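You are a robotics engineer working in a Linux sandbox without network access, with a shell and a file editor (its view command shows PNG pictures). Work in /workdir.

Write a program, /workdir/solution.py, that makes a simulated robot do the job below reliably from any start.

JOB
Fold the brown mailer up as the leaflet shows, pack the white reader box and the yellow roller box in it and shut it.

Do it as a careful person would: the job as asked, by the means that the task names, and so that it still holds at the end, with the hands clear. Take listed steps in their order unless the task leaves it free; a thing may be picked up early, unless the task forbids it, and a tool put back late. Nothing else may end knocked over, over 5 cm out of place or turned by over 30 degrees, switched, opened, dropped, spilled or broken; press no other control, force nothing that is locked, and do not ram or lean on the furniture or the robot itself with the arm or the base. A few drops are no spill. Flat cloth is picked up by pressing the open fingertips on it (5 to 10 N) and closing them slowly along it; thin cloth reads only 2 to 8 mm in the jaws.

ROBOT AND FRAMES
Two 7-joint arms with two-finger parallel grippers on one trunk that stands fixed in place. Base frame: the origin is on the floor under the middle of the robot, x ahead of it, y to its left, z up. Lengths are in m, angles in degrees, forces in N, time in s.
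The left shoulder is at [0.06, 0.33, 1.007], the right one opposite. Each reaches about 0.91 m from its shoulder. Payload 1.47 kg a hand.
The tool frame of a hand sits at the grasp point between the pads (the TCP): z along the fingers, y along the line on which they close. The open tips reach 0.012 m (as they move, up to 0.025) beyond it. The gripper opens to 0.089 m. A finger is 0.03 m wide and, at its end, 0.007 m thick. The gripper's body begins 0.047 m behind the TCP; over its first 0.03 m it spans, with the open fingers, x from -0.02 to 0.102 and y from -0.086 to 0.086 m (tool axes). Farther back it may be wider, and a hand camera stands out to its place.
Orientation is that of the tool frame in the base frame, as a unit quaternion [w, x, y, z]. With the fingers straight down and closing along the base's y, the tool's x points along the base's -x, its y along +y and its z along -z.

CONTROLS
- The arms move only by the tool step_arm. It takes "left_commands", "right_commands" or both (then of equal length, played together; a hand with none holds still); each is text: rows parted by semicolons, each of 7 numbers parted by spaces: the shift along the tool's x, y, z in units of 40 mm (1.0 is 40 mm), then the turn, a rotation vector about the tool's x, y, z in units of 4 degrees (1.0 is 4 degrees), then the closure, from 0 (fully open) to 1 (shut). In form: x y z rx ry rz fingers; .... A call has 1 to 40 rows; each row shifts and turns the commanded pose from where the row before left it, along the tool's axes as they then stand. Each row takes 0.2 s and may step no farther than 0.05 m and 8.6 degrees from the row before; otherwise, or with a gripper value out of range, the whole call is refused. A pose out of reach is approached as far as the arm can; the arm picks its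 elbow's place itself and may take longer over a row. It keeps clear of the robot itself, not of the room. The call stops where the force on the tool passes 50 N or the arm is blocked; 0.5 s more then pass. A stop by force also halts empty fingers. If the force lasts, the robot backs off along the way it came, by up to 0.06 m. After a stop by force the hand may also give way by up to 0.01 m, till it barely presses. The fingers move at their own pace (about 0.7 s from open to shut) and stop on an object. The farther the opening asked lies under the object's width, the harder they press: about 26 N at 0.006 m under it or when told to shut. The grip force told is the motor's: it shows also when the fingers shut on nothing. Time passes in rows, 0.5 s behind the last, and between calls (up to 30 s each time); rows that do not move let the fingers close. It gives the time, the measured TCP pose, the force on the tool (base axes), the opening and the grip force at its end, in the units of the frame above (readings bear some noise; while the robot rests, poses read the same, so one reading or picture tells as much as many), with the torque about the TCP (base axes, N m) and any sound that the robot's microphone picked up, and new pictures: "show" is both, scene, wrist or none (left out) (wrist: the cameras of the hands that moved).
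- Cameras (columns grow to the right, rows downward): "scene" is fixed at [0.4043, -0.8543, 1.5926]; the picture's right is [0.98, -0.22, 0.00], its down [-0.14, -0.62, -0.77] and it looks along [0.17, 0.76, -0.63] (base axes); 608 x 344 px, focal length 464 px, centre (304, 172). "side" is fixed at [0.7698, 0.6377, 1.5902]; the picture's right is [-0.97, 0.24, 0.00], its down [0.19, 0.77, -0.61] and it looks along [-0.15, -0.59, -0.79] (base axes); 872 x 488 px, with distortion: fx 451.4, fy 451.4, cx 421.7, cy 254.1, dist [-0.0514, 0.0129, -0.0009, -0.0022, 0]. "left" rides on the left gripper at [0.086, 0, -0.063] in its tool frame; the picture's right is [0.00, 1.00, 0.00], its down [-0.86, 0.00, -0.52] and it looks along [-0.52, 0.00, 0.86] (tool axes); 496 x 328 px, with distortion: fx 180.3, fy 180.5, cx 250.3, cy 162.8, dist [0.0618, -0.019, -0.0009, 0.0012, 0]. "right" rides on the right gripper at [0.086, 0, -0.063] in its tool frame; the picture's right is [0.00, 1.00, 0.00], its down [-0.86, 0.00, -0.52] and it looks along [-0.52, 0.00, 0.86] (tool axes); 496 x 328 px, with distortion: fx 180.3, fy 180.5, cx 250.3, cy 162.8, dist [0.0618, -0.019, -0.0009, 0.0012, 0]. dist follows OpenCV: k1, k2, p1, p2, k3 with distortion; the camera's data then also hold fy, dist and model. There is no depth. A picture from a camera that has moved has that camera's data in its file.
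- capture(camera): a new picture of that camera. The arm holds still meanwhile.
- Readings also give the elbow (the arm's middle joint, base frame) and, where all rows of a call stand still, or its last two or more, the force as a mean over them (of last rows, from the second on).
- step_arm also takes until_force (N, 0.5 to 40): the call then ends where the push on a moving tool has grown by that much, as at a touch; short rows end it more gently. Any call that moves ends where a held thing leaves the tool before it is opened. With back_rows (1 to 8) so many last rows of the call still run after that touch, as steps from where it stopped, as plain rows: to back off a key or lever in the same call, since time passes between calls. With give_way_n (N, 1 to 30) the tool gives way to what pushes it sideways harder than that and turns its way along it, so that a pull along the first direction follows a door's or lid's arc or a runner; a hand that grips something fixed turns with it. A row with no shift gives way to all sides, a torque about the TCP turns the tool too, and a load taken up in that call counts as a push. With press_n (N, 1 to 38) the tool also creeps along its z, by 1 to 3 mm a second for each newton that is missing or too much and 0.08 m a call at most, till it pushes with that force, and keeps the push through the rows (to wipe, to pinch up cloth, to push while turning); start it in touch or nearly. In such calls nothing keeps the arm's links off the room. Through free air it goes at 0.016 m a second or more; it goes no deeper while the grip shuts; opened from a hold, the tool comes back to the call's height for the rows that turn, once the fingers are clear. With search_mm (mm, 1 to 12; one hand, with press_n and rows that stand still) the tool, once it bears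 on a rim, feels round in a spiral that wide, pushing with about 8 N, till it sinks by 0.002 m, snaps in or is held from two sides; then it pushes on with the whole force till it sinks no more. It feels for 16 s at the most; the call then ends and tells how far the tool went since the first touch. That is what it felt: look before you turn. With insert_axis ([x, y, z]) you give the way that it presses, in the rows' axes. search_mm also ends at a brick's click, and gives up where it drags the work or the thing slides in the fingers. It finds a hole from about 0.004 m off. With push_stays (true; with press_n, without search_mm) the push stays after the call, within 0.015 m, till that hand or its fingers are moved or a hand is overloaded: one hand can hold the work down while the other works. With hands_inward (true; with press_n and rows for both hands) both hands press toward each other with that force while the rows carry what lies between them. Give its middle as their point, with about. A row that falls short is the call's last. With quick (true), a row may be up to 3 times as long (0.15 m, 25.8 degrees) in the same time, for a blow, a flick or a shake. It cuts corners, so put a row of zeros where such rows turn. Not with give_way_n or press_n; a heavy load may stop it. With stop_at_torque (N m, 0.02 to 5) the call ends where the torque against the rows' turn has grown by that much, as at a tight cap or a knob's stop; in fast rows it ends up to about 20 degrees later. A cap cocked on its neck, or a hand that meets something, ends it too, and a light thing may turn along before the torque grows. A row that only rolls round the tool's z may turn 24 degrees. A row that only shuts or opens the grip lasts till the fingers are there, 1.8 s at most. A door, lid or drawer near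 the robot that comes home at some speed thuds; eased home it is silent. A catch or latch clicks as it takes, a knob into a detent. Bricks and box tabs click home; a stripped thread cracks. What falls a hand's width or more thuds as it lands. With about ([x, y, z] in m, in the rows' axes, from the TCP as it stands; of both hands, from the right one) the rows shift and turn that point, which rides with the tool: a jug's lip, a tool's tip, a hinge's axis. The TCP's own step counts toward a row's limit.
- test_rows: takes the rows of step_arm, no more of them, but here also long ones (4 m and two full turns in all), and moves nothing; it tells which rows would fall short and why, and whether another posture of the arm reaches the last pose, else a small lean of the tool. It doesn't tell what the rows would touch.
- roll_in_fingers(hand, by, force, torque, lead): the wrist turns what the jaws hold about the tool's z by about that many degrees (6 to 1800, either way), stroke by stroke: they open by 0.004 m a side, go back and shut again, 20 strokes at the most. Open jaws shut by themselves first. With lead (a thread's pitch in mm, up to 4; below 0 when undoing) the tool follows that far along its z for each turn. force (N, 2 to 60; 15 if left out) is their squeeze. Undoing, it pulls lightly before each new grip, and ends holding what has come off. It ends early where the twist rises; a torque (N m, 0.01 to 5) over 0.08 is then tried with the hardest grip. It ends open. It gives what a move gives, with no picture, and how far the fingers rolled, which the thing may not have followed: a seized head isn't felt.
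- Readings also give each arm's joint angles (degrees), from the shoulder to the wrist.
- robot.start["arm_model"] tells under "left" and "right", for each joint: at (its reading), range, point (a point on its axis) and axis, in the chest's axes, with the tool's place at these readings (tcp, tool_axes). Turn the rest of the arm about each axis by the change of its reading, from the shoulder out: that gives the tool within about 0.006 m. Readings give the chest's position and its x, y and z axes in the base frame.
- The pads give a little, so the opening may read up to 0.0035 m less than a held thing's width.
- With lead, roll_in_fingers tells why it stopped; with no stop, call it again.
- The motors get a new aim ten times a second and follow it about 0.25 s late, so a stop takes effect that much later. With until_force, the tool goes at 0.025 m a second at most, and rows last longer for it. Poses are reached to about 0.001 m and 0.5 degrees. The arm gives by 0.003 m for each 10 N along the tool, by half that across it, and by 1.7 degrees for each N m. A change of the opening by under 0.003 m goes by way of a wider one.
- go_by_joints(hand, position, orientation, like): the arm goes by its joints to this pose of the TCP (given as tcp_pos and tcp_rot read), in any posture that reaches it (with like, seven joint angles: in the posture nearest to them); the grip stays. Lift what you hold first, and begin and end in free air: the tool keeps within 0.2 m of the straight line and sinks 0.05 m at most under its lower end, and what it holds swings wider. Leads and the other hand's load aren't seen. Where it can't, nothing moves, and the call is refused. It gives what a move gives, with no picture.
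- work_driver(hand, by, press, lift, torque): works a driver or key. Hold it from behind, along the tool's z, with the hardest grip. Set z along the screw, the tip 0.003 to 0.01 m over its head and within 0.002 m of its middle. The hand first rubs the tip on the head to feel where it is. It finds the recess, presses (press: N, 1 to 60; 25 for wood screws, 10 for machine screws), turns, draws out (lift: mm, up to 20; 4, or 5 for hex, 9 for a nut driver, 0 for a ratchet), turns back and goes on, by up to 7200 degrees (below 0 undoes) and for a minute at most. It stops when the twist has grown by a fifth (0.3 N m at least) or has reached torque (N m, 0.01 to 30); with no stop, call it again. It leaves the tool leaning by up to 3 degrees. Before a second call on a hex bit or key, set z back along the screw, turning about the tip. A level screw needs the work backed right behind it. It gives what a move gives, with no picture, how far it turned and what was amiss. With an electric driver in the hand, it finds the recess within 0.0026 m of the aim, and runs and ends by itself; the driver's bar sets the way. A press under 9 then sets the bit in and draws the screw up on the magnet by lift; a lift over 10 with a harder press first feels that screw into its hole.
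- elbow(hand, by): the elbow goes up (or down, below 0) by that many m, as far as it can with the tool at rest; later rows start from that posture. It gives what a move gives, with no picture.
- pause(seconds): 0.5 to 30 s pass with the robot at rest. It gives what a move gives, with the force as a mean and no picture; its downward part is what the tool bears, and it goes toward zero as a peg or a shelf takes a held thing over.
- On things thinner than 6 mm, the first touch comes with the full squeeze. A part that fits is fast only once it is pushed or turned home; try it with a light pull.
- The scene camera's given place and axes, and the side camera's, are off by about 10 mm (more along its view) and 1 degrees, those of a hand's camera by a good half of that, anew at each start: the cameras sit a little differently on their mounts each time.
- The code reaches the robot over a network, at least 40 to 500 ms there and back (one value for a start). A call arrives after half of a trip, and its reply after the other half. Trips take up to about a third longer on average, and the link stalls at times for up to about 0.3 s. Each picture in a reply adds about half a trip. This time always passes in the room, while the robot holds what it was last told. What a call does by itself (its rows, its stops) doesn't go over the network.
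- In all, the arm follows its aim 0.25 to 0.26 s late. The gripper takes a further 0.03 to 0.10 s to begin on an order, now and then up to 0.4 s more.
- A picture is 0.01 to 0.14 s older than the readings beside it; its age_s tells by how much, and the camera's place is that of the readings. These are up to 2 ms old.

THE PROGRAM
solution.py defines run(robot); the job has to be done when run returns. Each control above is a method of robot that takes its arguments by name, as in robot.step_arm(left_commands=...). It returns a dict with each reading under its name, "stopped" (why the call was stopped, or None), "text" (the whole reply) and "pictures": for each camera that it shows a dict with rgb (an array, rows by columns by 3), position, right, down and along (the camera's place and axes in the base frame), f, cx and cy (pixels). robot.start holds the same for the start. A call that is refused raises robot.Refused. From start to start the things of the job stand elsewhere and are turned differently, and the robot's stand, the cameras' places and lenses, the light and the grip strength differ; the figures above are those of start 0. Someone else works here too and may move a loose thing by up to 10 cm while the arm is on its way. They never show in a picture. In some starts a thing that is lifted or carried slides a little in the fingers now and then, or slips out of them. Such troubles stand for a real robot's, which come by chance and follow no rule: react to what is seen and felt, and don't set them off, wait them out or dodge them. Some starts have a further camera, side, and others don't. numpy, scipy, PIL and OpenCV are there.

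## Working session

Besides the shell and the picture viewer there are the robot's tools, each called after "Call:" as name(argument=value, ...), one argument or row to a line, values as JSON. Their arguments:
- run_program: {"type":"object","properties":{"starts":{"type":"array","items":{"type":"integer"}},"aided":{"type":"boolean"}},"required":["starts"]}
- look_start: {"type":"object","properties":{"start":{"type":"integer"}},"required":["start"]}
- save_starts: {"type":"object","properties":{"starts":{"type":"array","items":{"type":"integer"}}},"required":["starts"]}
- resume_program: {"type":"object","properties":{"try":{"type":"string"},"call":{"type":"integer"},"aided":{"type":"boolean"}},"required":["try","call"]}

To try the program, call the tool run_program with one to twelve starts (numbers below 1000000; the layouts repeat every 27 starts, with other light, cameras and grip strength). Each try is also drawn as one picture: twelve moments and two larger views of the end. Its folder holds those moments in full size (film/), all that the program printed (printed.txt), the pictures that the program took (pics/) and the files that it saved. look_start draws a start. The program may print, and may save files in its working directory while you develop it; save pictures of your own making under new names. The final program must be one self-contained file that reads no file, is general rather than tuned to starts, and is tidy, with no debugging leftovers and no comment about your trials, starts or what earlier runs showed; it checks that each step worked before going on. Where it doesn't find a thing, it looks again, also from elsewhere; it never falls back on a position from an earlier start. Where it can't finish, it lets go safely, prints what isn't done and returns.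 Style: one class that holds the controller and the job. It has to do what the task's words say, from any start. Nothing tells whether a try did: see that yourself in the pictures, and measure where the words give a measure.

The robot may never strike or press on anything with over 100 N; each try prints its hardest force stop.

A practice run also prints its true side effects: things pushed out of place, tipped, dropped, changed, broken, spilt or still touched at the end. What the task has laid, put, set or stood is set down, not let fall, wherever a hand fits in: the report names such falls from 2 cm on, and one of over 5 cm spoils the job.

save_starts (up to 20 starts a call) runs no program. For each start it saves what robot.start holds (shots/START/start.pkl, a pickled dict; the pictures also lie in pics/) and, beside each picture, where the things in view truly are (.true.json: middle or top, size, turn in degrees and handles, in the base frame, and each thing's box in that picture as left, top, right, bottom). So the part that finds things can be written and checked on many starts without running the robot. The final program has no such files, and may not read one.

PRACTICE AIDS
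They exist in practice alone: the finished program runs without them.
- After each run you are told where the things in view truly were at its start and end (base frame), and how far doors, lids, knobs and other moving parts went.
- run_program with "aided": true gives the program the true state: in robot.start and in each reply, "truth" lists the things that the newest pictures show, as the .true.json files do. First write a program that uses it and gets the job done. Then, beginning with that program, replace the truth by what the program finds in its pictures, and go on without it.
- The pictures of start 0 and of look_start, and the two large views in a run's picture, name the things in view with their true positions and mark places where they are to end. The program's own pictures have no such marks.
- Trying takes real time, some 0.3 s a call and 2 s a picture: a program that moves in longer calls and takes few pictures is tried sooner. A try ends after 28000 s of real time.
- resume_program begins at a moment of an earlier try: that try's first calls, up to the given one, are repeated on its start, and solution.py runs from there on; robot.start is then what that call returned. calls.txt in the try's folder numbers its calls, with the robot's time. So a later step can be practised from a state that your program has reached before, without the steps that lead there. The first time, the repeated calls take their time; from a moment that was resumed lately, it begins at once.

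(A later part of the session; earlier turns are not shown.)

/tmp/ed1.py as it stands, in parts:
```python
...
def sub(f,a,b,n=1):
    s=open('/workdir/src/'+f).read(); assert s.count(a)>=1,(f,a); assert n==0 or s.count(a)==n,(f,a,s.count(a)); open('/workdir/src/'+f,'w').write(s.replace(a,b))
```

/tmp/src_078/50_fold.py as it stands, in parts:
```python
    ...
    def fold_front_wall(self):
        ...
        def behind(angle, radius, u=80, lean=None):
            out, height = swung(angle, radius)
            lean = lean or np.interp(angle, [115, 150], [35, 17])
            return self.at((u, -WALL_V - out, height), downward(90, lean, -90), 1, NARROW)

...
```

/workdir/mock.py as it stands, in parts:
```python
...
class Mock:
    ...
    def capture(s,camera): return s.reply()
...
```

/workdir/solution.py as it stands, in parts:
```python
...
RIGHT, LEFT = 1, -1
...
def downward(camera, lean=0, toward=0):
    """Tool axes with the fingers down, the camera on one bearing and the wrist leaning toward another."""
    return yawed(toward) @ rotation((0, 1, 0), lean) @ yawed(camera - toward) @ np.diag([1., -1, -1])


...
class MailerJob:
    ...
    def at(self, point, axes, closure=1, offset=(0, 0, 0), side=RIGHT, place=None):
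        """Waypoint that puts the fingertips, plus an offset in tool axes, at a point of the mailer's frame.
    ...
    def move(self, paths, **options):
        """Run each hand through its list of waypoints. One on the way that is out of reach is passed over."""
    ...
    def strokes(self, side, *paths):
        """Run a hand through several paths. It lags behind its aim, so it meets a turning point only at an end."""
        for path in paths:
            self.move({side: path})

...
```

```bash
cd /workdir && grep -n -B9 -A3 TROUBLE runs/082_start3011/log.txt | cut -c1-230; echo; grep -n -B14 -A2 TROUBLE runs/082_start3008/log.txt | cut -c1-230; cat src/70_shut.py
```

```text
33-  64.0 lift_front_edge:996 R [  33.3 -138.7    0.4] 0 F[-1.2 -0.7  2. ] L [-17.   24.6   6.7] 90 F[-0.5  3.4 37.2] G23,2 
34-  64.8 lift_front_edge:996 R [  33.7 -138.6    0.4] 0 F[-1.5  0.3  2.1] L [-17.   24.6   6.7] 90 F[-0.4  3.9 37.2] G23,3 
35-  66.7 lift_front_edge:997 R [  34.7 -131.6    0.6] 0 F[  2.1 -15.8  11.3] L [-17.   24.6   6.7] 90 F[-0.8  4.2 36. ] G22,3 
36-  70.6 lift_front_edge:1001 R [  35.3 -106.1   50.3] 0 F[  1.3 -10.5   5.9] L [-17.   25.    6.7] 90 F[-0.5  2.7 37. ] G22,2 fw54
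37-  71.4 lift_front_edge:1001 R [  35.5 -110.6   64.4] 0 F[0.3 0.1 0.5] L [-17.   25.    6.7] 90 F[-1.1  3.8 37.4] G23,2 fw23
38-  73.1 lift_front_edge:1003 R [  32.9 -160.9   87.6] 0 F[-1.   0.4  0.2] L [-17.1  25.    6.6] 90 F[-0.7  4.2 36. ] G23,2 fw23
39-  LOOK fold_front_wall:1025 q0.97 err [ 0.2 -0.9] -0.2 at 479 -23 -89.2 tilt 0 *fw23/23
40-  75.5 fold_front_wall:1028 R [  76.6 -123.6    7.8] 0 F[ 0.4 -4.2  1.4] L [-16.7  23.9   7.4] 89 F[-0.2 -1.9  3.4] G23,1 fw23 
41-   !! stopped in row 8 (right hand): the force on the tool passed its limit at 50 N (the readings are from after the stop); the commanded pose is now the measured one
42:== TROUBLE RuntimeError('the arm was stopped: stopped in row 8 (right hand): the force on the tool passed its limit at 50 N (the readings are from after the stop); the commanded pose is now the measured one')
43-  76.9 release:944 R [  75.4 -170.7   80.4] 0 F[ 0.1  0.4 -0.4] L [-16.4  24.    7.4] 89 F[ 1.2 -0.6  3.7] G22,1 fw23
44-  78.7 release:945 R [200.3 -33.  207.3] 0 F[-0.8  0.5  0.4] L [-16.5  24.1   7.4] 89 F[-0.6 -3.   3.8] G23,1 fw23
45-  80.0 release:944 R [200.5 -33.3 207. ] 0 F[0.3 0.6 0.3] L [-12.6  31.1 109.5] 89 F[ 0.1 -0.3 -0.4] G23,0 fw23
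--
313- 574.2 lean_on_left_wall:1590 R [198.9 -33.5 210.9] 38 F[ 1.1  0.1 -0.6] L [-99.5   7.2  63.3] 0 F[-0.5 -1.  14.6] G0,22 lwt81 llw79 low90 liw98 lbe90 lfe90 lid-1 bw90 fw90 tf54 rlw80 rwt83
314- 576.8 guide_lid:1596 R [109.2  46.8 124.1] 85 F[-0.1 -0.9 -0.2] L [-99.6   7.2  63.3] 0 F[-0.4 -0.5 13.6] G0,22 lwt81 rlw80 llw79 low90 liw98 lbe90 lfe90 rwt83 rbe90 row90 riw96 lid-1
315- 578.3 guide_lid:1596 R [81.2 13.4 99.8] 51 F[1.8 2.4 3.7] L [-100.6    7.7   62.4] 0 F[-1.4 -0.9 13.8] G2,22 rlw93 lwt81 llw93 low90 liw98 rwt83 lbe90 lfe90 riw96 row90 lid33 rbe90
316- 579.7 guide_lid:1596 R [80.8  5.4 89.6] 48 F[-0.8  1.7  4.1] L [-100.6    7.7   62.4] 0 F[-1.4 -1.2 14. ] G2,22 llw94 lwt81 rlw95 rwt83 low90 liw98 lbe90 lfe90 riw96 row90 rbe90 rfe90
317- 582.3 guide_lid:1596 R [ 49.8 -38.7 122.6] 88 F[1.4 2.  1.8] L [-101.     7.6   61.8] 0 F[-2.8 -1.2 16. ] G2,22 lwt81 llw91 low90 liw98 tf53 lbe90 lfe90 rlw88 lid51 rwt83 rfe90 riw96
318- 584.2 guide_lid:1596 R [ 44.3 -22.1  97.4] 44 F[-0.3 -4.1  2.7] L [-100.9    7.7   61.8] 0 F[-1.6 -0.8 14.9] G2,22 lwt81 llw92 tf114 low90 liw98 lbe90 lid53 rlw88 lfe90 rwt83 riw96 rfe90
319- 586.3 guide_lid:1596 R [ 44.6 -28.2  82.6] 48 F[ 1.8 -0.6  5. ] L [-100.9    7.7   61.7] 0 F[-2.2 -0.8 15. ] G4,22 lwt81 llw92 tf109 low90 liw98 lbe90 lid64 rlw88 lfe90 rwt83 fw90 rfe90
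320- 587.5 lean_on_left_wall:1588 R [ 44.6 -28.6  82.9] 47 F[-0.1 -0.3  1.5] L [-107.8    4.9   59. ] 0 F[-0.9 -0.6  1.2] G3,22 lwt82 llw88 low90 tf108 liw98 lbe90 lid65 rlw88 lfe90 rwt83 fw90 rfe90 
321-   !! stopped in row 2 (left hand): the force on the tool passed its limit at 50 N (the readings are from after the stop); the commanded pose is now the measured one
322:== TROUBLE RuntimeError('the arm was stopped: stopped in row 2 (left hand): the force on the tool passed its limit at 50 N (the readings are from after the stop); the commanded pose is now the measured one')
323- 589.1 release:938 R [ 44.7 -30.6  89.2] 74 F[0.1 0.8 0.2] L [-107.3    4.9   59.3] 0 F[-0.4 -0.2  1.6] G0,22 lwt82 llw88 tf105 low90 liw98 lbe90 lid64 rlw88 lfe90 rwt83 fw90 rfe90
324- 590.4 release:944 R [ 43.5 -58.5 169.5] 74 F[ 1.1 -0.7  0.3] L [-107.6    5.    59.2] 0 F[-0.1 -0.1  0.6] G0,22 lwt82 llw88 low90 liw97 lbe90 lfe90 tf105 lid64 bw91 rlw88 fw90 rwt83
325- 592.1 release:945 R [198.9 -33.5 211.8] 74 F[ 0.2 -0.  -0.7] L [-107.6    4.9   59.2] 0 F[0.3 0.1 1.6] G0,22 lwt82 llw88 low90 liw98 lbe90 lfe90 lid64 tf105 bw91 fw90 rwt83 rlw88

298- 655.6 guide_lid:1596 R [79.3  4.6 90. ] 49 F[-0.4  2.   4.4] L [-100.6    6.1   61. ] 0 F[-2.7 -0.6 14.2] G3,22 rlw98 llw90 lwt82 rwt83 low90 liw98 lbe90 lfe90 riw96 row90 rbe90 lid42
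299- 658.4 guide_lid:1596 R [ 51.3 -37.2 123.5] 89 F[2.3 1.8 2.1] L [-101.2    6.5   60.4] 0 F[-3.9  0.2 14.8] G1,22 llw89 lwt82 low90 liw98 tf54 lbe90 lfe90 rlw88 lid46 rwt83 riw96 rfe90
300- 660.7 guide_lid:1596 R [ 44.3 -20.5  99.5] 45 F[ 1.4 -3.1  4.3] L [-101.1    6.5   60.2] 0 F[-3.7 -1.  14.3] G2,22 lwt82 llw89 tf126 low90 liw98 lid46 rlw88 lbe90 lfe90 rwt83 riw96 rfe90
301- 663.1 guide_lid:1596 R [ 43.  -27.2  85.8] 47 F[-1.2  0.4  4.1] L [-101.1    6.5   60.2] 0 F[-4.  -0.6 13.9] G4,22 lwt82 llw89 tf123 low90 liw98 lid58 lbe90 rlw88 lfe90 rwt83 riw96 rfe90
302- 664.4 lean_on_left_wall:1588 R [ 43.  -27.5  85.3] 47 F[ 0.2 -0.3  3.6] L [-106.2    4.7   58.1] 0 F[-1.6  0.6  1.9] G4,22 lwt82 llw88 tf123 low90 liw98 lid59 rlw88 lbe90 lfe90 rwt83 riw96 rfe90
303- 666.4 lean_on_left_wall:1590 R [ 43.  -27.6  85.1] 47 F[-0.7  0.3  4.2] L [-106.3    4.9   57.6] 0 F[-1.   0.2 14.3] G4,22 lwt82 llw89 tf123 low90 liw98 lid59 rlw88 lbe90 lfe90 rwt83 riw96 rfe90
304- 669.1 shut_lid:1641 R [ 28.9 -56.   76.7] 59 F[0.2 5.2 9. ] L [-106.9    4.8   56.7] 0 F[-2.1 -0.4 15.2] G4,22 lwt82 llw89 low90 liw97 lid85 lbe90 tf48 lfe90 fw88 rwt83 rlw89 rfe90
305- 670.5 shut_lid:1641 R [ 29.7 -58.2  97.1] 57 F[-1.3 -0.3  2.1] L [-106.9    4.8   56.7] 0 F[-2.8 -1.1 16.4] G0,22 lwt82 llw89 low90 liw97 tf56 lbe90 lfe90 lid71 rlw89 fw88 rwt83 rfe90
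306- 672.0 shut_lid:1644 R [ 60.2 -58.6 186.3] 57 F[ 0.  -0.9  0.1] L [-106.9    4.9   56.6] 0 F[-2.7 -1.1 15.1] G0,22 lwt82 llw89 low90 liw97 lbe90 lfe90 tf57 lid48 rlw88 bw91 fw88 rwt83
307- 674.4 shut_lid:1646 R [199.8 -27.5 210.4] 57 F[0.4 0.  0.7] L [-106.9    4.9   56.6] 0 F[-2.9 -0.  15.5] G0,22 lwt82 llw89 low90 liw97 lbe90 lfe90 lid48 bw91 tf57 fw88 rlw88 rwt83
308- 676.1 release:944 R [200.3 -27.  209.9] 57 F[-0.5  0.2 -0.3] L [-146.8    4.9  127.8] 0 F[-0.5 -0.4  0.6] G0,23 llw88 lwt82 low90 liw97 lfe90 lbe90 lid48 tf57 rlw88 rwt83 bw91 fw88
309- 678.5 release:945 R [200.3 -27.1 209.9] 57 F[-0.2 -0.2  0. ] L [-199.3  -31.4  210.1] 0 F[ 0.1  0.  -0.5] G0,23 rlw88 llw88 rwt83 lwt82 row90 riw96 rfe90 tf57 lfe90 low90 rbe90 liw97
310- 680.6 shut_lid:1648 R [200.3 -27.  219.4] 89 F[ 0.5 -0.5  0.1] L [-199.4  -31.4  222.1] 89 F[ 1.3  0.  -0.5] G0,0 rlw88 llw88 rwt83 lwt82 row90 riw96 rfe90 tf57 lfe90 low90 rbe90 liw97
311-  LOOK shut_lid:1649 q0.83 err [-0.6 -1.6] 0.1 at 491 16 -94.9 tilt 0 *lid48/ tf88/57 lwt85/82 liw95/97
312:== TROUBLE RuntimeError('the lid stands at only 48 degrees')
313- 684.5 release:945 R [202.3 -12.2 209.7] 89 F[-0.   0.1  0.3] L [-199.   -37.6  222.1] 89 F[ 0.  -0.5  0.7] G0,0 rlw88 llw88 rwt83 lwt82 row90 riw96 rfe90 tf57 lfe90 low90 rbe90 liw97
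314- 685.6 release:945 R [202.2 -12.5 209.9] 89 F[-0.6 -0.3 -0.2] L [-196.4  -46.   209.9] 89 F[-0.1  0.2  0.3] G0,0 rlw88 llw88 rwt83 lwt82 row90 lfe90 tf57 low90 rfe90 riw96 liw97 rbe90

    # ---------------------------------------------------------------- lid

    def lid_lean(self):
        return np.clip(self.angle['back wall'] + self.angle['lid'] - 90, -5, 15)

    def fold_tuck_flap(self):
        """Pinch the tuck flap from the side and turn it far over."""
        def pinching(angle, u, closure):
            crease = on_lid(lean, 0, LID)
            return self.turned(self.at(crease + (u, 0, 28), sideways((1, 0, 0), (0, 0, -1)), closure),
                               crease, (1, 0, 0), lean + angle)

        self.hold_side_wall(LEFT)
        self.ready(RIGHT, 0)
        self.look()
        lean, start = self.lid_lean(), self.angle['tuck flap']
        self.swing(RIGHT, pinching(start, 200, 0.5))
        self.move({RIGHT: [pinching(start, u, closure) for u, closure in ((110, 0.5), (66, 0.5), (66, 1), (66, 1))]})
        self.check_grip(RIGHT, 'tuck flap')
        self.move({RIGHT: [pinching(angle, 66, 1) for angle in np.linspace(start, 110, 15)]})
        self.check_grip(RIGHT, 'tuck flap')
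        self.move({RIGHT: [pinching(angle, 66, 1) for angle in np.linspace(102, 60, 6)]
                   + [pinching(60, u, 0.7) for u in (66, 66, 160)] + [pinching(30, 200, 1)]})
        self.angle['tuck flap'] = 54
        self.ready(RIGHT, 0)

    def fold_wing(self, side):
        """Sweep a wing of the lid far in."""
        def behind(angle, shift=(0, 0, 0)):
            axes = sideways((*heading(np.interp(angle, [0, 60, 150], [20, 5, -20])), 0.4), (0, 0, 1))
            radius = np.interp(angle, [0, 60, 120], [42, 40, 38])
            tipped = lean + np.interp(angle, [0, 30, 90, 150], [0, 7, 0, -7])
            point = on_lid(tipped, WING_U + radius * cosd(angle), 56, radius * sind(angle))
            push = on_lid(tipped, -sind(angle), 0, cosd(angle)) - on_lid(tipped, 0, 0)
            return self.at(touching(point, push, axes) + shift, axes, side=side)

        if self.holds[side]:
            self.release(side)
        self.hold_side_wall(-side)
        self.ready(side, 180)
        self.look()
        lean, name = self.lid_lean(), HAND[side] + ' lid wing'
        self.strokes(side, [behind(0, shift) for shift in ((70, 15, 40), (30, 15, 0), (0, 12, 0))],
                     [behind(angle) for angle in (*range(0, 136, 15), 152)],
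                     [behind(angle) for angle in (135, 120, 100, 80, 60)]
                     + [behind(60, shift) for shift in ((60, -20, 20), (110, -20, 50))])
        self.angle[name] = 80
        self.park(side)
        self.check(**{name: 68})

    def lean_on_left_wall(self, u):
        """Press on the left wall's top with the leaning fingers, whose side then funnels the wing in from u."""
        height = RIM_Z + (SIDE_U + 1.2 - u) * sind(28) / cosd(28)
        self.move({LEFT: [self.at((u + out, 6, height + rise), downward(0, 28, 0), 1, (-15, 0, 0), LEFT)
                          for out, rise in ((12, 8), (0, 3))]})
        self.press(LEFT, 15)
        self.holds[LEFT] = 'wall top'

    def guide_lid(self, *paths):
        """Run the right hand through several paths, for as long as the lid follows it lightly."""
        for path in paths:
            self.move({RIGHT: path})
            if np.linalg.norm(self.force(RIGHT)) > 13:
                raise RuntimeError('the lid has caught on a wall')

    def shut_lid(self):
        """Bring the lid down with the open jaws astride its corner, so that wing and tuck flap go in with it."""
        def at_wing(angle, length, u, width, gap=0):
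            axes = downward(40, 22, 0)
            point = on_lid(angle, u - width * axes[0, 1], length, -1.3 - gap)
            return self.at(point, axes, closure_for(width), (-15, -width / 2, 0))

        def at_corner(length, u, width, axes):
            return self.at(on_lid(54, u, length, -1.3), axes, closure_for(width), (-15, -width / 2, 0))

        def at_flap(angle, bend, radius):
            back = on_lid(angle, 45, 68, -1.3)
            span = on_lid(angle, 45, LID + radius * cosd(bend) + 1.3 * sind(bend),
                          radius * sind(bend) - 1.3 * cosd(bend)) - back
            width = np.linalg.norm(span)
            return self.at(back, downward(0, np.degrees(np.arctan2(-span[2], -span[1])), -90), closure_for(width),
                           (0, -width / 2, 0))

        def on_top(angle, length, lean):
            return self.at(on_lid(angle, 30, length, -1.3), downward(0, lean, 90), 0.35,
                           (0, -33.5 if lean > 0 else -29, 0))

        for side in HAND:
            if self.holds[side]:
                self.release(side)
            self.ready(side, 0)
        self.look('lid')
        self.move({LEFT: [self.at((u, 6, z), downward(0, 28, 0), 1, (-15, 0, 0), LEFT)
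                          for u, z in ((170, 120), (125, 80))]})
        self.lean_on_left_wall(85)
        start = at_wing(self.lid_lean(), 78, 125, 85, 10)
        self.guide_lid([self.shifted(start, shift) for shift in ((40, 0, 90), (10, 0, 40), (0, 0, 0))],
                       [at_wing(*step) for step in ((10, 76, 110, 70), (18, 72, 97, 58), (26, 66, 88, 52),
                                                    (34, 60, 84, 50), (40, 57, 84, 50))],
                       [at_wing(angle, 56, 84, 48) for angle in (44, 48, 51, 54)],
                       [at_corner(60, 55, 70, downward(40, 18, 10)), at_corner(66, 55, 88, downward(35, 20, 68)),
                        at_corner(68, 50, 88, downward(18, 25, 90)), at_corner(68, 35, 88, downward(0, 25, 90))],
                       [at_flap(54, *step) for step in ((55, 44), (70, 42), (85, 40), (100, 38), (115, 36))],
                       [at_flap(*step) for step in ((57, 115, 35), (60, 115, 34), (63, 113, 32), (66, 110, 30),
                                                    (69, 106, 28))])
        self.lean_on_left_wall(93)
        self.strokes(RIGHT, [on_top(*step) for step in ((70, 72, -8), (74, 76, 5), (80, 80, 14), (86, 84, 18),
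                                                        (90, 86, 18), (93, 86, 18))],
                     [on_top(angle, 86, 18) for angle in (90, 85, 75)])
        self.move({RIGHT: [self.here(RIGHT, (30, 0, 90))]})
        self.angle.update({'lid': 90, 'tuck flap': 88, 'left lid wing': 89, 'right lid wing': 89})
        self.park(RIGHT)
        self.release(LEFT)
        self.move({side: [self.here(side, closure=0)] * 3 for side in HAND})
        self.check(lid=76)
```

```bash
cd /workdir && for s in 3005 3006 3003; do echo == $s; awk '{printf "%s:%s%s(%.1f) ", $1, ($4=="capture"?"C":($4=="go_by_joints"?"G":"")), $2, $2-p; p=$2}' runs/079_start$s/calls.txt > /tmp/c$s.txt; done; tr ' ' '\n' < /tmp/c3005.txt | sed -n 175,225p | tr '\n' ' '; echo; echo; grep -A16 "STAGE 9 " runs/082_start3005/log.txt | cut -c1-170; echo; tr ' ' '\n' < /tmp/c3006.txt | sed -n 120,185p | tr '\n' ' '; echo;  grep -A16 "STAGE 7 " runs/082_start3006/log.txt | cut -c1-170; echo; tr ' ' '\n' < /tmp/c3003.txt | sed -n 85,135p | tr '\n' ' '; echo;  grep -A22 "STAGE 5 " runs/082_start3003/log.txt | cut -c1-170
```

```text
== 3005
== 3006
== 3003
175:308.2(1.7) 176:309.8(1.6) 177:311.4(1.6) 178:313.1(1.7) 179:314.7(1.6) 180:315.7(1.0) 181:316.5(0.8) 182:318.2(1.7) 183:319.1(0.9) 184:320.7(1.6) 185:322.2(1.5) 186:323.8(1.6) 187:G329.8(6.0) 188:331.8(2.0) 189:C332.0(0.2) 190:C332.2(0.2) 191:336.4(4.2) 192:337.2(0.8) 193:338.0(0.8) 194:338.8(0.8) 195:340.1(1.3) 196:342.1(2.0) 197:343.8(1.7) 198:345.0(1.2) 199:346.2(1.2) 200:347.2(1.0) 201:348.1(0.9) 202:349.5(1.4) 203:352.1(2.6) 204:353.7(1.6) 205:C353.8(0.1) 206:C354.1(0.3) 207:G356.3(2.2) 208:357.9(1.6) 209:C358.1(0.2) 210:C358.3(0.2) 211:359.9(1.6) 212:367.6(7.7) 213:370.1(2.5) 214:372.7(2.6) 215:375.3(2.6) 216:377.4(2.1) 217:378.3(0.9) 218:379.3(1.0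) 219:381.9(2.6) 220:383.8(1.9) 221:385.0(1.2) 222:386.8(1.8) 223:387.7(0.9) 224:389.0(1.3) 225:390.4(1.4) 

== STAGE 9 roll in the right wall 315.0
 317.6 roll_side:1295 R [200.1 -30.1 210.3] 22 F[ 0.7  0.4 -0.1] L [-93.5   0.4   5.1] 4 F[-1.2 -0.2 20.6] G0,25 lfe93 lbe92 low25 lwt1 liw1 fw91 llw1 bw89 lid-1 riw1 rfe
 319.2 roll_side:1296 R [249.6 -30.  130.2] 0 F[ 0.3  0.2 -0.2] L [-93.4   0.3   5.1] 4 F[-0.9 -0.6 21.3] G22,25 lfe93 lbe92 low25 lwt1 liw1 fw91 llw1 bw89 riw1 lid-1 rwt
  LOOK roll_side:1297 q0.92 err [-0.6  0.3] -0.3 at 382 -15 -90.3 tilt 0 *row32/ lbe90/92
 321.1 roll_side:1299 R [234.8 -30.3  60.7] 0 F[-0.7 -0.2  0. ] L [-92.5   0.1   5.1] 4 F[-0.5  0.7 20.4] G23,25 lfe93 lbe92 low25 lwt1 liw1 fw91 llw1 bw89 riw1 lid-1 rwt
 329.0 roll_side:1300 R [110.5 -30.1 106.9] 0 F[ 0.8  0.7 -0.4] L [-92.5   0.1   5.1] 4 F[-1.8 -0.4 20.5] G22,24 lfe93 lbe92 low25 riw4 lwt1 rwt4 liw1 rfe89 row88 fw91 ll
 331.4 roll_side:1304 R [ 78.6 -30.2  89.1] 0 F[3.  0.2 1. ] L [-92.5   0.1   5.1] 4 F[-1.4  0.9 20.2] G23,25 lfe93 lbe92 low25 riw13 rwt35 lwt1 rfe90 row90 liw1 rbe90 fw
 334.1 roll_side:1304 R [ 88.2 -30.6  63.9] 65 F[-0.2 -0.1  1.4] L [-92.5  -0.    5.1] 4 F[-0.7 -0.4 21.2] G0,25 lfe93 lbe92 low25 rwt84 riw10 rfe89 row87 lwt1 rbe89 liw1
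 336.3 roll_side:1304 R [ 81.4 -31.   13.7] 38 F[-1.2  0.6  0. ] L [-92.6   0.    5.1] 4 F[-1.4 -0.2 20.3] G1,25 rfe90 lfe93 riw50 lbe92 row90 low25 rwt99 lwt1 rbe90 fw91
   !! stopped in row 7 (right hand): the held thing left the tool; the commanded pose is now the measured one
 337.2 roll_side:1304 R [ 81.7 -29.6  11.4] 38 F[-0.9 -1.8  0.9] L [-92.6   0.    5.1] 4 F[-0.3  0.2 19.7] G0,25 rfe90 lfe93 riw51 lbe92 row90 low25 rwt99 lwt1 rbe90 fw91
 339.0 roll_side:1304 R [ 94.9 -29.7  17.8] 11 F[-1.4  0.1 -3.4] L [-92.6   0.    5.1] 4 F[-4.2 -1.7 22.8] G5,26 rfe90 lfe93 riw109 row90 lbe93 low25 rwt69 rbe90 lwt1 liw
 340.2 latch:1319 R [ 95.6 -30.   17.9] 10 F[ 0.5 -1.6 -3.6] L [-92.4   0.    5. ] 4 F[-3.9 -1.5 23.5] G28,25 rfe90 lfe93 riw110 row90 lbe92 low25 rwt70 rbe90 lwt1 liw1 f
 342.9 latch:1322 R [ 96.1 -29.7  11.9] 10 F[ 5.9 -5.9 34.5] L [-92.5   0.1   5. ] 4 F[-1.9  1.8 21.8] G28,26 rfe90 lfe93 riw100 row90 lbe92 low25 rwt80 rbe90 lwt1 liw1 f
   !! heard: click, click
 344.7 latch:1323 R [ 97.  -30.8  73. ] 23 F[-0.3 -0.8  0.4] L [-92.4   0.1   5. ] 4 F[-1.7  0.4 21.7] G0,25 lfe93 lbe92 low25 rwt80 lwt1 rfe90 riw99 row90 rbe90 liw1 fw9
 345.9 latch:1329 R [ 96.2 -40.5 123. ] 23 F[ 0.6 -0.4 -0.2] L [-92.4   0.1   5. ] 4 F[-1.7  0.2 21.5] G0,25 lfe93 lbe92 low25 lwt1 rwt80 liw1 fw91 llw1 bw89 rfe90 riw99

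120:210.6(2.2) 121:214.1(3.5) 122:217.5(3.4) 123:219.0(1.5) 124:C219.1(0.1) 125:C219.2(0.1) 126:G224.4(5.2) 127:226.0(1.6) 128:C226.1(0.1) 129:C226.2(0.1) 130:228.3(2.1) 131:229.7(1.4) 132:232.3(2.6) 133:235.1(2.8) 134:237.7(2.6) 135:C237.8(0.1) 136:C238.0(0.2) 137:239.9(1.9) 138:241.3(1.4) 139:242.9(1.6) 140:G247.0(4.1) 141:248.6(1.6) 142:G252.8(4.2) 143:C252.9(0.1) 144:C253.0(0.1) 145:257.0(4.0) 146:258.7(1.7) 147:C258.8(0.1) 148:C258.9(0.1) 149:261.0(2.1) 150:262.4(1.4) 151:263.8(1.4) 152:265.5(1.7) 153:266.9(1.4) 154:268.3(1.4) 155:269.9(1.6) 156:G270.8(0.9) 157:G272.2(1.4) 158:C272.3(0.1) 159:C272.5(0.2) 160:276.7(4.2) 161:279.1(2.4) 162:C279.2(0.1) 163:C279.3(0.1) 164:281.4(2.1) 165:282.7(1.3) 166:284.8(2.1) 167:286.4(1.6) 168:288.0(1.6) 169:289.4(1.4) 170:291.4(2.0) 171:G292.4(1.0) 172:G294.0(1.6) 173:C294.1(0.1) 174:C294.2(0.1) 175:298.8(4.6) 176:300.6(1.8) 177:C300.6(0.0) 178:C300.8(0.2) 179:302.8(2.0) 180:304.9(2.1) 181:307.6(2.7) 182:310.4(2.8) 183:313.7(3.3) 184:C313.8(0.1) 185:C313.9(0.1) 
== STAGE 7 raise the right side flap 227.7
 229.6 release:938 R [ 47.9 -61.7  18.7] 31 F[ 0.5  0.4 -0.3] L [-253.3  -10.6  150.6] 0 F[-0.3  0.6 -0.1] G0,23 fw72 rfe75 row1 rbe76 rwt1 liw1 bw62 lfe75 riw1 lwt1 low4
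 231.2 release:944 R [ 48.4 -81.1 100.9] 31 F[0.2 1.2 0.8] L [-253.3  -10.6  150.6] 0 F[-0.7  0.9  0.1] G0,23 fw72 rfe75 liw1 rbe76 row1 lwt1 lfe75 rwt1 bw62
 232.8 release:945 R [198.9 -34.4 210.2] 31 F[-0.8  0.9  0.6] L [-253.4  -10.4  150.5] 0 F[ 0.9 -0.1 -0.6] G0,23 liw1 lwt1 low41 llw1 lfe75 lbe75 rfe75 riw1 rbe76 rwt1
 236.9 raise_side:1157 R [199.8 -33.6 210.2] 31 F[-0.2 -0.8 -0.6] L [-253.4  -10.6  150.6] 0 F[0.3 0.6 0.1] G0,22 liw1 lwt1 low41 llw1 lfe75 lbe75 rfe75 riw1 rbe76 rwt1
 238.6 hold_front_wall:967 R [199.7 -33.6 210.1] 31 F[-0.3  0.   0.7] L [-200.6  -24.8  210. ] 0 F[ 0.8  0.4 -0.2] G0,23 liw1 lwt1 llw1 rfe75 lfe75 low41 lbe75 riw1 rbe76
 242.8 hold_front_wall:967 R [199.7 -33.7 210.1] 31 F[-1.  -0.6  0.6] L [-200.4  -26.3  209.3] 0 F[-0.  -0.5  0.9] G0,23 liw1 lwt1 llw1 rfe75 lfe75 low41 lbe75 riw1 rbe76
  LOOK hold_front_wall:968 q0.94 err [-0.2  0.3] 0.0 at 410 -42 -89.0 tilt 0 lfe78/75 lbe78/75
 246.9 hold_front_wall:970 R [199.6 -33.9 210.1] 31 F[ 0.4 -0.1  0.2] L [-49.2 -61.7  20.6] 3 F[ 0.7 -0.6  3.4] G0,25 liw1 lwt1 llw1 rfe75 lfe75 low41 lbe75 riw1 rbe76 rw
 248.5 raise_side:1159 R [250.1  -9.4  99. ] 0 F[-0.3  0.5 -0.1] L [-49.5 -62.   20.6] 3 F[-1.9 -2.   7.9] G22,25 fw75 lfe75 low41 lwt1 lbe75 riw1 liw1 bw60 rfe75 rwt1 ro
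  LOOK raise_side:1160 q0.86 err [-0.6  0.5] -0.1 at 410 -41 -89.1 tilt 0 lfe78/75 lbe78/75
 250.8 raise_side:1161 R [250.1  -9.6  99.7] 0 F[-0.  -0.4  0.5] L [-53.1 -61.4  27.7] 3 F[-0.  -1.6  2.9] G23,25 fw75 lfe75 low41 lwt1 lbe75 riw1 liw1 bw60 rfe75 rwt1
 252.2 raise_side:1162 R [218.   -8.7  20.2] 0 F[-0.1 -0.2  0.2] L [-53.3 -61.3  27.6] 3 F[ 0.5 -0.8  3.8] G23,25 riw1 fw75 lfe75 rwt1 low41 lwt1 lbe75 liw1 rfe75 bw60
 254.8 raise_side:1164 R [199.2 -10.   63.6] 0 F[ 0.8 -0.5 -0.9] L [-50.1 -61.   20.6] 3 F[-0.8  0.2  3.6] G22,25 riw8 fw75 lfe75 rwt8 low41 row32 lwt1 rfe75 lbe75 rbe76 
 257.6 raise_side:1166 R [101.2 -10.  106.1] 0 F[1.4 0.7 0.2] L [-49.8 -61.3  20.6] 3 F[-1.4  2.   3.2] G22,25 riw7 fw75 lfe75 rwt8 rfe92 row91 low41 rbe92 lwt1 lbe75 liw
 260.1 raise_side:1166 R [249.2  -9.2 150.7] 0 F[ 0.3 -0.8 -1.3] L [-48.9 -61.9  20.4] 3 F[-2.2  0.2  3. ] G23,26 fw75 lfe75 low41 lwt1 lbe75 riw1 liw1 bw60 rfe75 rwt1 ro
  LOOK raise_side:1171 q0.94 err [-0.6  0.7] -0.1 at 411 -40 -89.1 tilt 0 *row43/42 lfe78/75

85:C163.0(0.1) 86:G164.9(1.9) 87:G165.7(0.8) 88:C165.8(0.1) 89:C165.9(0.1) 90:169.8(3.9) 91:171.5(1.7) 92:C171.6(0.1) 93:C171.7(0.1) 94:176.1(4.4) 95:180.9(4.8) 96:184.9(4.0) 97:189.1(4.2) 98:193.8(4.7) 99:196.3(2.5) 100:198.9(2.6) 101:C199.0(0.1) 102:C199.1(0.1) 103:200.8(1.7) 104:201.6(0.8) 105:203.0(1.4) 106:205.0(2.0) 107:G205.9(0.9) 108:G206.9(1.0) 109:C207.0(0.1) 110:C207.1(0.1) 111:211.0(3.9) 112:212.8(1.8) 113:C212.8(0.0) 114:C212.9(0.1) 115:215.3(2.4) 116:218.1(2.8) 117:220.2(2.1) 118:222.4(2.2) 119:225.2(2.8) 120:227.3(2.1) 121:228.6(1.3) 122:C228.7(0.1) 123:C228.8(0.1) 124:G233.8(5.0) 125:235.3(1.5) 126:C235.4(0.1) 127:C235.5(0.1) 128:237.5(2.0) 129:238.9(1.4) 130:241.5(2.6) 131:244.2(2.7) 132:247.0(2.8) 133:C247.0(0.0) 134:C247.1(0.1) 135:248.8(1.7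) 
== STAGE 5 fold in the left ears 179.8
 181.9 release:938 R [201.4 -27.4 209.9] 0 F[-0.9 -0.2  0.4] L [-51.1 -58.8  15.7] 31 F[-0.1  0.4 -0.5] G23,0 fw72 lfe-5 bw61 rfe78 lbe-1 rbe80 lid1 llw1
 183.6 release:944 R [201.4 -27.4 209.8] 0 F[0.3 0.3 0.4] L [-50.  -81.5  94.6] 31 F[ 0.8 -0.4 -1.2] G22,0 fw72 lfe-5 rfe78 bw61 lbe-1 lid1 llw1 rbe80
 185.3 release:945 R [201.3 -27.3 209.8] 0 F[-0.2 -0.5  0.3] L [-199.6  -29.4  209. ] 31 F[ 0.4 -0.5 -0.1] G22,0 llw1 lfe-5 rfe78 rbe80 lbe-1
 186.3 fold_ears:1120 R [201.4 -27.5 209.9] 0 F[ 1.4 -0.8 -0.7] L [-200.   -29.7  210.3] 31 F[ 0.  -0.7 -0.4] G22,0 llw1 rfe78 lfe-5 rbe80 lbe-1
 187.3 hold_front_wall:967 R [200.4 -29.9 210. ] 0 F[-0.1  0.3  0.9] L [-200.1  -30.3  210.1] 31 F[ 0.  -0.3 -0.3] G22,0 llw1 rfe78 lfe-5 rbe80 lbe-1
  LOOK hold_front_wall:968 q0.92 err [ 0.8 -0.1] -0.2 at 432 72 -90.2 tilt 0 
 191.5 hold_front_wall:970 R [ 50.1 -60.8  18.4] 3 F[ 0.  -0.9 -0.4] L [-199.   -30.5  210.1] 31 F[ 0.  -1.1 -0.6] G25,0 llw1 rfe78 lfe-5 rbe80 lbe-1 fw75 bw60
 193.3 hold_front_wall:975 R [ 49.7 -60.9  18.2] 3 F[ 0.5 -1.8 14.9] L [-199.   -30.7  210.2] 31 F[ 0.3  0.6 -0.2] G25,0 fw74 rfe78 rbe80 bw60 lfe-5 llw1
  LOOK fold_ears:1122 q0.84 err [-0.1 -0.2] -0.0 at 432 74 -90.0 tilt 0 
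 195.9 fold_ear:1113 R [ 51.5 -61.   18.1] 3 F[ 1.8 -2.1 14.5] L [-141.6 -105.6   16.2] 0 F[ 0.4 -1.2 -0.8] G26,23 fw74 rfe78 rbe80 bw60 lfe-5 llw1 lbe-1
 198.7 fold_ear:1113 R [ 51.4 -60.9  18. ] 3 F[ 0.8 -2.3 17.1] L [-71.5 -29.5  16. ] 0 F[-1.7 -1.1  0.2] G25,23 lfe149 fw74 rfe78 lbe-1 rbe80 bw60 llw1
 200.7 fold_ear:1113 R [ 51.2 -60.7  17.9] 3 F[ 0.9  0.3 13.3] L [-170.1  -26.7   86. ] 0 F[-1.1  0.1 -0.3] G25,23 fw74 rfe78 lfe75 rbe80 lbe-1 bw60 llw1
 202.8 fold_ear:1113 R [ 51.3 -60.7  17.8] 3 F[ 1.4 -1.  14.2] L [-153.3   94.1   24.9] 0 F[-7.5  6.5  6.1] G25,22 fw74 lbe-5 rfe78 llw1 rbe80 lfe75 bw52
 205.6 fold_ear:1113 R [ 51.3 -60.7  17.7] 3 F[ 1.7 -2.  15.2] L [-69.2  29.9  19.7] 0 F[-0.6 -0.3  0.4] G25,23 lbe148 fw74 rfe78 lfe75 bw64 row1 llw1 rbe80
 207.8 fold_ear:1113 R [ 51.3 -60.7  17.6] 3 F[ 2.  -1.7 16.7] L [-170.5   17.4   89.9] 0 F[-0.1 -0.4  0.8] G25,23 fw74 rfe78 row1 lbe74 llw1 lfe75 rbe80 bw64
 209.3 fold_ears:1128 R [ 51.2 -60.7  17.5] 3 F[ 1.3 -1.1 15.9] L [-200.9  -30.3  211.1] 0 F[-0.4 -0.3  0.4] G25,22 fw74 rfe78 row1 rbe80 bw64 lfe75 lbe74
  LOOK fold_ears:1129 q0.88 err [-0.6 -0.1] 0.0 at 432 75 -90.0 tilt 0 *bw65/64 *lfe79/75 *lbe79/74
== STAGE 6 raise the left side flap 209.3
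 214.5 raise_side:1157 R [ 51.3 -60.8  17.5] 3 F[ 2.6 -1.  13.1] L [-199.8  -30.3  210. ] 0 F[0.4 0.5 0. ] G25,22 fw74 rfe78 row1 rbe80 bw64 lfe75 lbe74
 216.8 raise_side:1159 R [ 51.3 -60.8  17.4] 3 F[ 2.  -0.9 12.1] L [-248.5  -10.5  100.1] 0 F[-1.4 -0.9 -0.9] G25,23 fw74 rfe78 row1 rbe80 bw64 lfe75
  LOOK raise_side:1160 q0.85 err [0.6 0.1] -0.0 at 432 73 -90.0 tilt 0 lfe79/75
 219.0 raise_side:1161 R [ 53.2 -60.9  23.8] 3 F[-2.1 -0.6  2.2] L [-249.8  -10.6  100.1] 0 F[0.1 0.8 0.4] G25,23 fw75 rfe78 row8 rbe80 bw63 lfe75
```

```bash
cd /workdir && python - <<'E'
exec(open('/tmp/ed1.py').read())
sub('50_fold.py',"np.interp(angle, [115, 150], [35, 17])","np.interp(angle, [20, 40, 115, 150], [29, 35, 35, 17])")
sub('70_shut.py','''        self.move({LEFT: [self.at((u + out, 6, height + rise), downward(0, 28, 0), 1, (-15, 0, 0), LEFT)
                          for out, rise in ((12, 8), (0, 3))]})
''','''        self.strokes(LEFT, *([self.at((u + out, 6, height + rise), downward(0, 28, 0), 1, (-15, 0, 0), LEFT)]
                             for out, rise in ((12, 12), (0, 4))))
''')
E
cat > /tmp/peek.py <<'E'
def run(robot):
    print(robot.start['text'])
    seen={}
    for c in ('scene','side','left','right'):
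        try:
            t=robot.capture(camera=c).get('truth')
            for x in (t['things'] if isinstance(t, dict) else t or []): seen[x['name']]=x
        except Exception as e: print(c,e)
    print({n[13:]:round(x['now']) for n,x in seen.items() if 'now' in x and n.startswith('brown mailer')})
    m=seen.get('brown mailer'); print(m and (m['centre'],m['yaw'],m['tilt']))
E
cp /tmp/peek.py solution.py
```

```text
(no output)
```

Call:
resume_program(
  try="079_start3005",
  call=215,
  aided=true,
)

```text
start 3005: the program ran to its end; ended at 376 s after 4 calls; force stops 0; side effects: spares is still touched; spares left front ear is still touched; spares left back ear is still touched; spares right inner is still touched; spares left side is still touched; picture: runs/083_start3005/film.png
truly, at the start (base frame, m): brown mailer middle [0.346, -0.018, 0.741], turned -106.0 degrees; white reader box middle [0.62, -0.309, 0.749], turned -151.0 degrees; brown mailer inside top [0.349, -0.019, 0.743], turned -106.0 degrees; yellow roller box middle [0.616, 0.249, 0.749], turned 117.0 degrees; brown mailer left inner wall middle [0.4, 0.171, 0.741], turned to 0.0 degrees (shut 90.0, open 0.0); spare printer module middle [0.439, 0.268, 0.756], turned -81.0 degrees; brown mailer left wall top middle [0.39, 0.139, 0.741], turned to 0.0 degrees (shut 90.0, open 0.0); brown mailer left outer wall middle [0.381, 0.106, 0.741], turned to -0.0 degrees (shut 90.0, open 0.0); brown mailer left back ear middle [0.461, 0.074, 0.741], turned to 0.0 degrees (shut 90.0, open 0.0); brown mailer left front ear middle [0.296, 0.121, 0.741], turned to -0.0 degrees (shut 90.0, open 0.0); brown mailer left lid wing middle [0.542, 0.04, 0.741], turned to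 0.0 degrees (shut 90.0, open 0.0); red keypad box middle [0.305, 0.319, 0.749], turned -91.0 degrees; green display box middle [0.356, -0.305, 0.749], turned -52.0 degrees; brown mailer right back ear middle [0.395, -0.157, 0.741], turned to 0.0 degrees (shut 90.0, open 0.0); blue battery middle [0.515, -0.232, 0.749], turned -92.0 degrees; brown mailer back wall middle [0.429, -0.042, 0.741], turned to -0.0 degrees (shut 90.0, open 0.0)
truly, at the end (base frame, m): brown mailer middle [0.381, -0.015, 0.741], turned -91.0 degrees; white reader box middle [0.62, -0.309, 0.749], turned -151.0 degrees; yellow roller box middle [0.616, 0.249, 0.749], turned 117.0 degrees; brown mailer left front ear middle [0.352, 0.08, 0.77], turned to 91.2 degrees (shut 90.0, open 0.0); brown mailer right inner wall middle [0.38, -0.092, 0.779], turned to 82.4 degrees (shut 90.0, open 0.0); brown mailer left back ear middle [0.414, 0.079, 0.77], turned to 91.0 degrees (shut 90.0, open 0.0); brown mailer right outer wall middle [0.38, -0.113, 0.772], turned to 89.9 degrees (shut 90.0, open 0.0); brown mailer left outer wall middle [0.383, 0.113, 0.751], turned to 18.0 degrees (shut 90.0, open 0.0); brown mailer right wall top middle [0.38, -0.11, 0.804], turned to 68.6 degrees (shut 90.0, open 0.0); brown mailer left wall top middle [0.384, 0.145, 0.761], turned to 1.0 degrees (shut 90.0, open 0.0); brown mailer front wall middle [0.326, -0.014, 0.772], turned to 91.4 degrees (shut 90.0, open 0.0); brown mailer left inner wall middle [0.384, 0.176, 0.773], turned to 1.1 degrees (shut 90.0, open 0.0); brown mailer left lid wing middle [0.44, 0.094, 0.858], turned to -1.0 degrees (shut 90.0, open 0.0); brown mailer back wall middle [0.438, -0.015, 0.772], turned to 90.4 degrees (shut 90.0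, open 0.0); brown mailer right lid wing middle [0.437, -0.125, 0.858], turned to 0.2 degrees (shut 90.0, open 0.0); brown mailer lid middle [0.438, -0.015, 0.857], turned to -1.3 degrees (shut 90.0, open 0.0)
truly, parts that move: brown mailer left inner wall turns from 90 (shut) to 0 (open) degrees: 0 at the start, 0 to 7.4 on the way, 1.1 at the end; brown mailer left wall top turns from 90 (shut) to 0 (open) degrees: 0 at the start, -0.2 to 8.3 on the way, 1 at the end; brown mailer left outer wall turns from 90 (shut) to 0 (open) degrees: -0 at the start, -0.2 to 90.8 on the way, 18 at the end; brown mailer left back ear turns from 90 (shut) to 0 (open) degrees: 0 at the start, -4.9 to 146.5 on the way, 91 at the end; brown mailer left front ear turns from 90 (shut) to 0 (open) degrees: -0 at the start, -15.9 to 147.9 on the way, 91.2 at the end; brown mailer left lid wing turns from 90 (shut) to 0 (open) degrees: 0 at the start, -1 to 0.9 on the way, -1 at the end; brown mailer right back ear turns from 90 (shut) to 0 (open) degrees: 0 at the start, -4.9 to 147.8 on the way, 89.5 at the end; brown mailer back wall turns from 90 (shut) to 0 (open) degrees: -0 at the start, -0 to 139.8 on the way, 90.4 at the end
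clock: 375.3
left_tcp_pos: [0.3805, 0.0795, 0.7697]
left_tcp_rot: [0.081, 0.004, 0.997, -0.002]
left_force: [-0.8, 2.7, 20.3]
left_still pressing with: 22
left_moment: [0.16, 0.14, 0.05]
left_opening: 0.0031
left_grip_force: 25.2
left_joint angles: [33.2, 8.6, 4.5, 147.9, -21.2, 17.1, -122.9]
left_elbow: [0.137, 0.2722, 1.2894]
right_tcp_pos: [0.3491, -0.0952, 0.7758]
right_tcp_rot: [-0.003, 0.007, 1.0, 0.0]
right_force: [0.8, 1.3, -0.1]
right_moment: [0.04, -0.01, -0.02]
right_opening: 0.0384
right_grip_force: 0.9
right_joint angles: [47.3, 4.6, -8.0, 149.0, 1.7, 26.7, -141.5]
right_elbow: [0.1185, -0.2792, 1.295]
right joints allow a turn about the tool's z of: [320.0, -30.0]
chest position: [-0.0004, 0.0001, 1.007]
chest axes: [[1.0, 0.0, 0.0003], [0.0, 1.0, 0.0], [-0.0003, 0.0, 1.0]]
{'right front ear': 90, 'left front ear': 91, 'right inner wall': 82, 'left back ear': 91, 'right outer wall': 90, 'left outer wall': 18, 'right wall top': 69, 'right back ear': 90, 'left wall top': 1, 'front wall': 91, 'left inner wall': 1, 'left lid wing': -1, 'back wall': 90, 'right lid wing': 0, 'lid': -1}
([0.381, -0.015, 0.741], -91.0, 0)
```

Call:
resume_program(
  try="079_start3005",
  call=216,
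  aided=true,
)

```text
start 3005: the program ran to its end; ended at 378 s after 4 calls; force stops 0; side effects: spares is still touched; spares left front ear is still touched; spares left back ear is still touched; spares right side is still touched; spares right inner is still touched; spares left side is still touched; picture: runs/084_start3005/film.png
truly, at the start (base frame, m): brown mailer middle [0.346, -0.018, 0.741], turned -106.0 degrees; white reader box middle [0.62, -0.309, 0.749], turned -151.0 degrees; brown mailer inside top [0.349, -0.019, 0.743], turned -106.0 degrees; yellow roller box middle [0.616, 0.249, 0.749], turned 117.0 degrees; brown mailer left inner wall middle [0.4, 0.171, 0.741], turned to 0.0 degrees (shut 90.0, open 0.0); spare printer module middle [0.439, 0.268, 0.756], turned -81.0 degrees; brown mailer left wall top middle [0.39, 0.139, 0.741], turned to 0.0 degrees (shut 90.0, open 0.0); brown mailer left outer wall middle [0.381, 0.106, 0.741], turned to -0.0 degrees (shut 90.0, open 0.0); brown mailer left back ear middle [0.461, 0.074, 0.741], turned to 0.0 degrees (shut 90.0, open 0.0); brown mailer left front ear middle [0.296, 0.121, 0.741], turned to -0.0 degrees (shut 90.0, open 0.0); brown mailer left lid wing middle [0.542, 0.04, 0.741], turned to 0.0 degrees (shut 90.0, open 0.0); red keypad box middle [0.305, 0.319, 0.749], turned -91.0 degrees; green display box middle [0.356, -0.305, 0.749], turned -52.0 degrees; brown mailer right back ear middle [0.395, -0.157, 0.741], turned to 0.0 degrees (shut 90.0, open 0.0); blue battery middle [0.515, -0.232, 0.749], turned -92.0 degrees; brown mailer back wall middle [0.429, -0.042, 0.741], turned to -0.0 degrees (shut 90.0, open 0.0)
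truly, at the end (base frame, m): brown mailer middle [0.381, -0.015, 0.743], turned -91.0 degrees; white reader box middle [0.62, -0.309, 0.749], turned -151.0 degrees; yellow roller box middle [0.616, 0.249, 0.749], turned 117.0 degrees; brown mailer right front ear middle [0.349, -0.109, 0.772], turned to 89.6 degrees (shut 90.0, open 0.0); brown mailer left front ear middle [0.352, 0.081, 0.77], turned to 91.2 degrees (shut 90.0, open 0.0); brown mailer right inner wall middle [0.38, -0.105, 0.777], turned to 111.9 degrees (shut 90.0, open 0.0); brown mailer right outer wall middle [0.38, -0.113, 0.774], turned to 90.0 degrees (shut 90.0, open 0.0); brown mailer left back ear middle [0.414, 0.08, 0.77], turned to 91.0 degrees (shut 90.0, open 0.0); brown mailer right wall top middle [0.38, -0.109, 0.806], turned to 66.5 degrees (shut 90.0, open 0.0); brown mailer left outer wall middle [0.383, 0.113, 0.751], turned to 18.0 degrees (shut 90.0, open 0.0); brown mailer left wall top middle [0.384, 0.145, 0.761], turned to 1.0 degrees (shut 90.0, open 0.0); brown mailer left inner wall middle [0.384, 0.177, 0.772], turned to 1.1 degrees (shut 90.0, open 0.0); brown mailer front wall middle [0.325, -0.013, 0.773], turned to 91.4 degrees (shut 90.0, open 0.0); brown mailer left lid wing middle [0.44, 0.095, 0.858], turned to -1.0 degrees (shut 90.0, open 0.0); brown mailer back wall middle [0.438, -0.015, 0.773], turned to 90.4 degrees (shut 90.0, open 0.0); brown mailer right lid wing middle [0.436, -0.124, 0.861], turned to 0.2 degrees (shut 90.0, open 0.0)
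truly, parts that move: brown mailer left inner wall turns from 90 (shut) to 0 (open) degrees: 0 at the start, 0 to 1.1 on the way, 1.1 at the end; brown mailer left wall top turns from 90 (shut) to 0 (open) degrees: 0 at the start, 0 to 1 on the way, 1 at the end; brown mailer left outer wall turns from 90 (shut) to 0 (open) degrees: -0 at the start, -0 to 18 on the way, 18 at the end; brown mailer left back ear turns from 90 (shut) to 0 (open) degrees: 0 at the start, 0 to 91 on the way, 91 at the end; brown mailer left front ear turns from 90 (shut) to 0 (open) degrees: -0 at the start, -0 to 91.2 on the way, 91.2 at the end; brown mailer left lid wing turns from 90 (shut) to 0 (open) degrees: 0 at the start, -1 to 0 on the way, -1 at the end; brown mailer right back ear turns from 90 (shut) to 0 (open) degrees: 0 at the start, 0 to 89.6 on the way, 89.6 at the end; brown mailer back wall turns from 90 (shut) to 0 (open) degrees: -0 at the start, -0 to 90.4 on the way, 90.4 at the end
clock: 377.4
left_tcp_pos: [0.3805, 0.0796, 0.7697]
left_tcp_rot: [0.081, 0.003, 0.997, -0.005]
left_force: [-0.9, 3.6, 20.6]
left_still pressing with: 22
left_moment: [0.01, 0.1, 0.0]
left_opening: 0.0031
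left_grip_force: 25.3
left_joint angles: [33.0, 8.5, 4.6, 148.0, -20.8, 16.8, -123.3]
left_elbow: [0.137, 0.2732, 1.2894]
right_tcp_pos: [0.3493, -0.1084, 0.7833]
right_tcp_rot: [-0.001, 0.009, 1.0, -0.003]
right_force: [0.9, 0.8, -1.7]
right_moment: [0.02, -0.01, 0.0]
right_opening: 0.0104
right_grip_force: 1.5
right_joint angles: [46.4, 2.0, -8.8, 150.5, 0.3, 27.8, -141.7]
right_elbow: [0.1095, -0.2902, 1.298]
right joints allow a turn about the tool's z of: [310.0, -30.0]
chest position: [-0.0003, 0.0001, 1.007]
chest axes: [[1.0, 0.0, 0.0003], [0.0, 1.0, 0.0], [-0.0003, 0.0, 1.0]]
stopped in row 6 (right hand): the held thing left the tool; the commanded pose is now the measured one
{'left front ear': 91, 'right inner wall': 112, 'right outer wall': 90, 'left back ear': 91, 'right wall top': 66, 'left outer wall': 18, 'right back ear': 90, 'left wall top': 1, 'left inner wall': 1, 'front wall': 91, 'left lid wing': -1, 'back wall': 90, 'right lid wing': 0, 'lid': -1, 'right front ear': 90}
([0.381, -0.015, 0.743], -91.0, 1)
```

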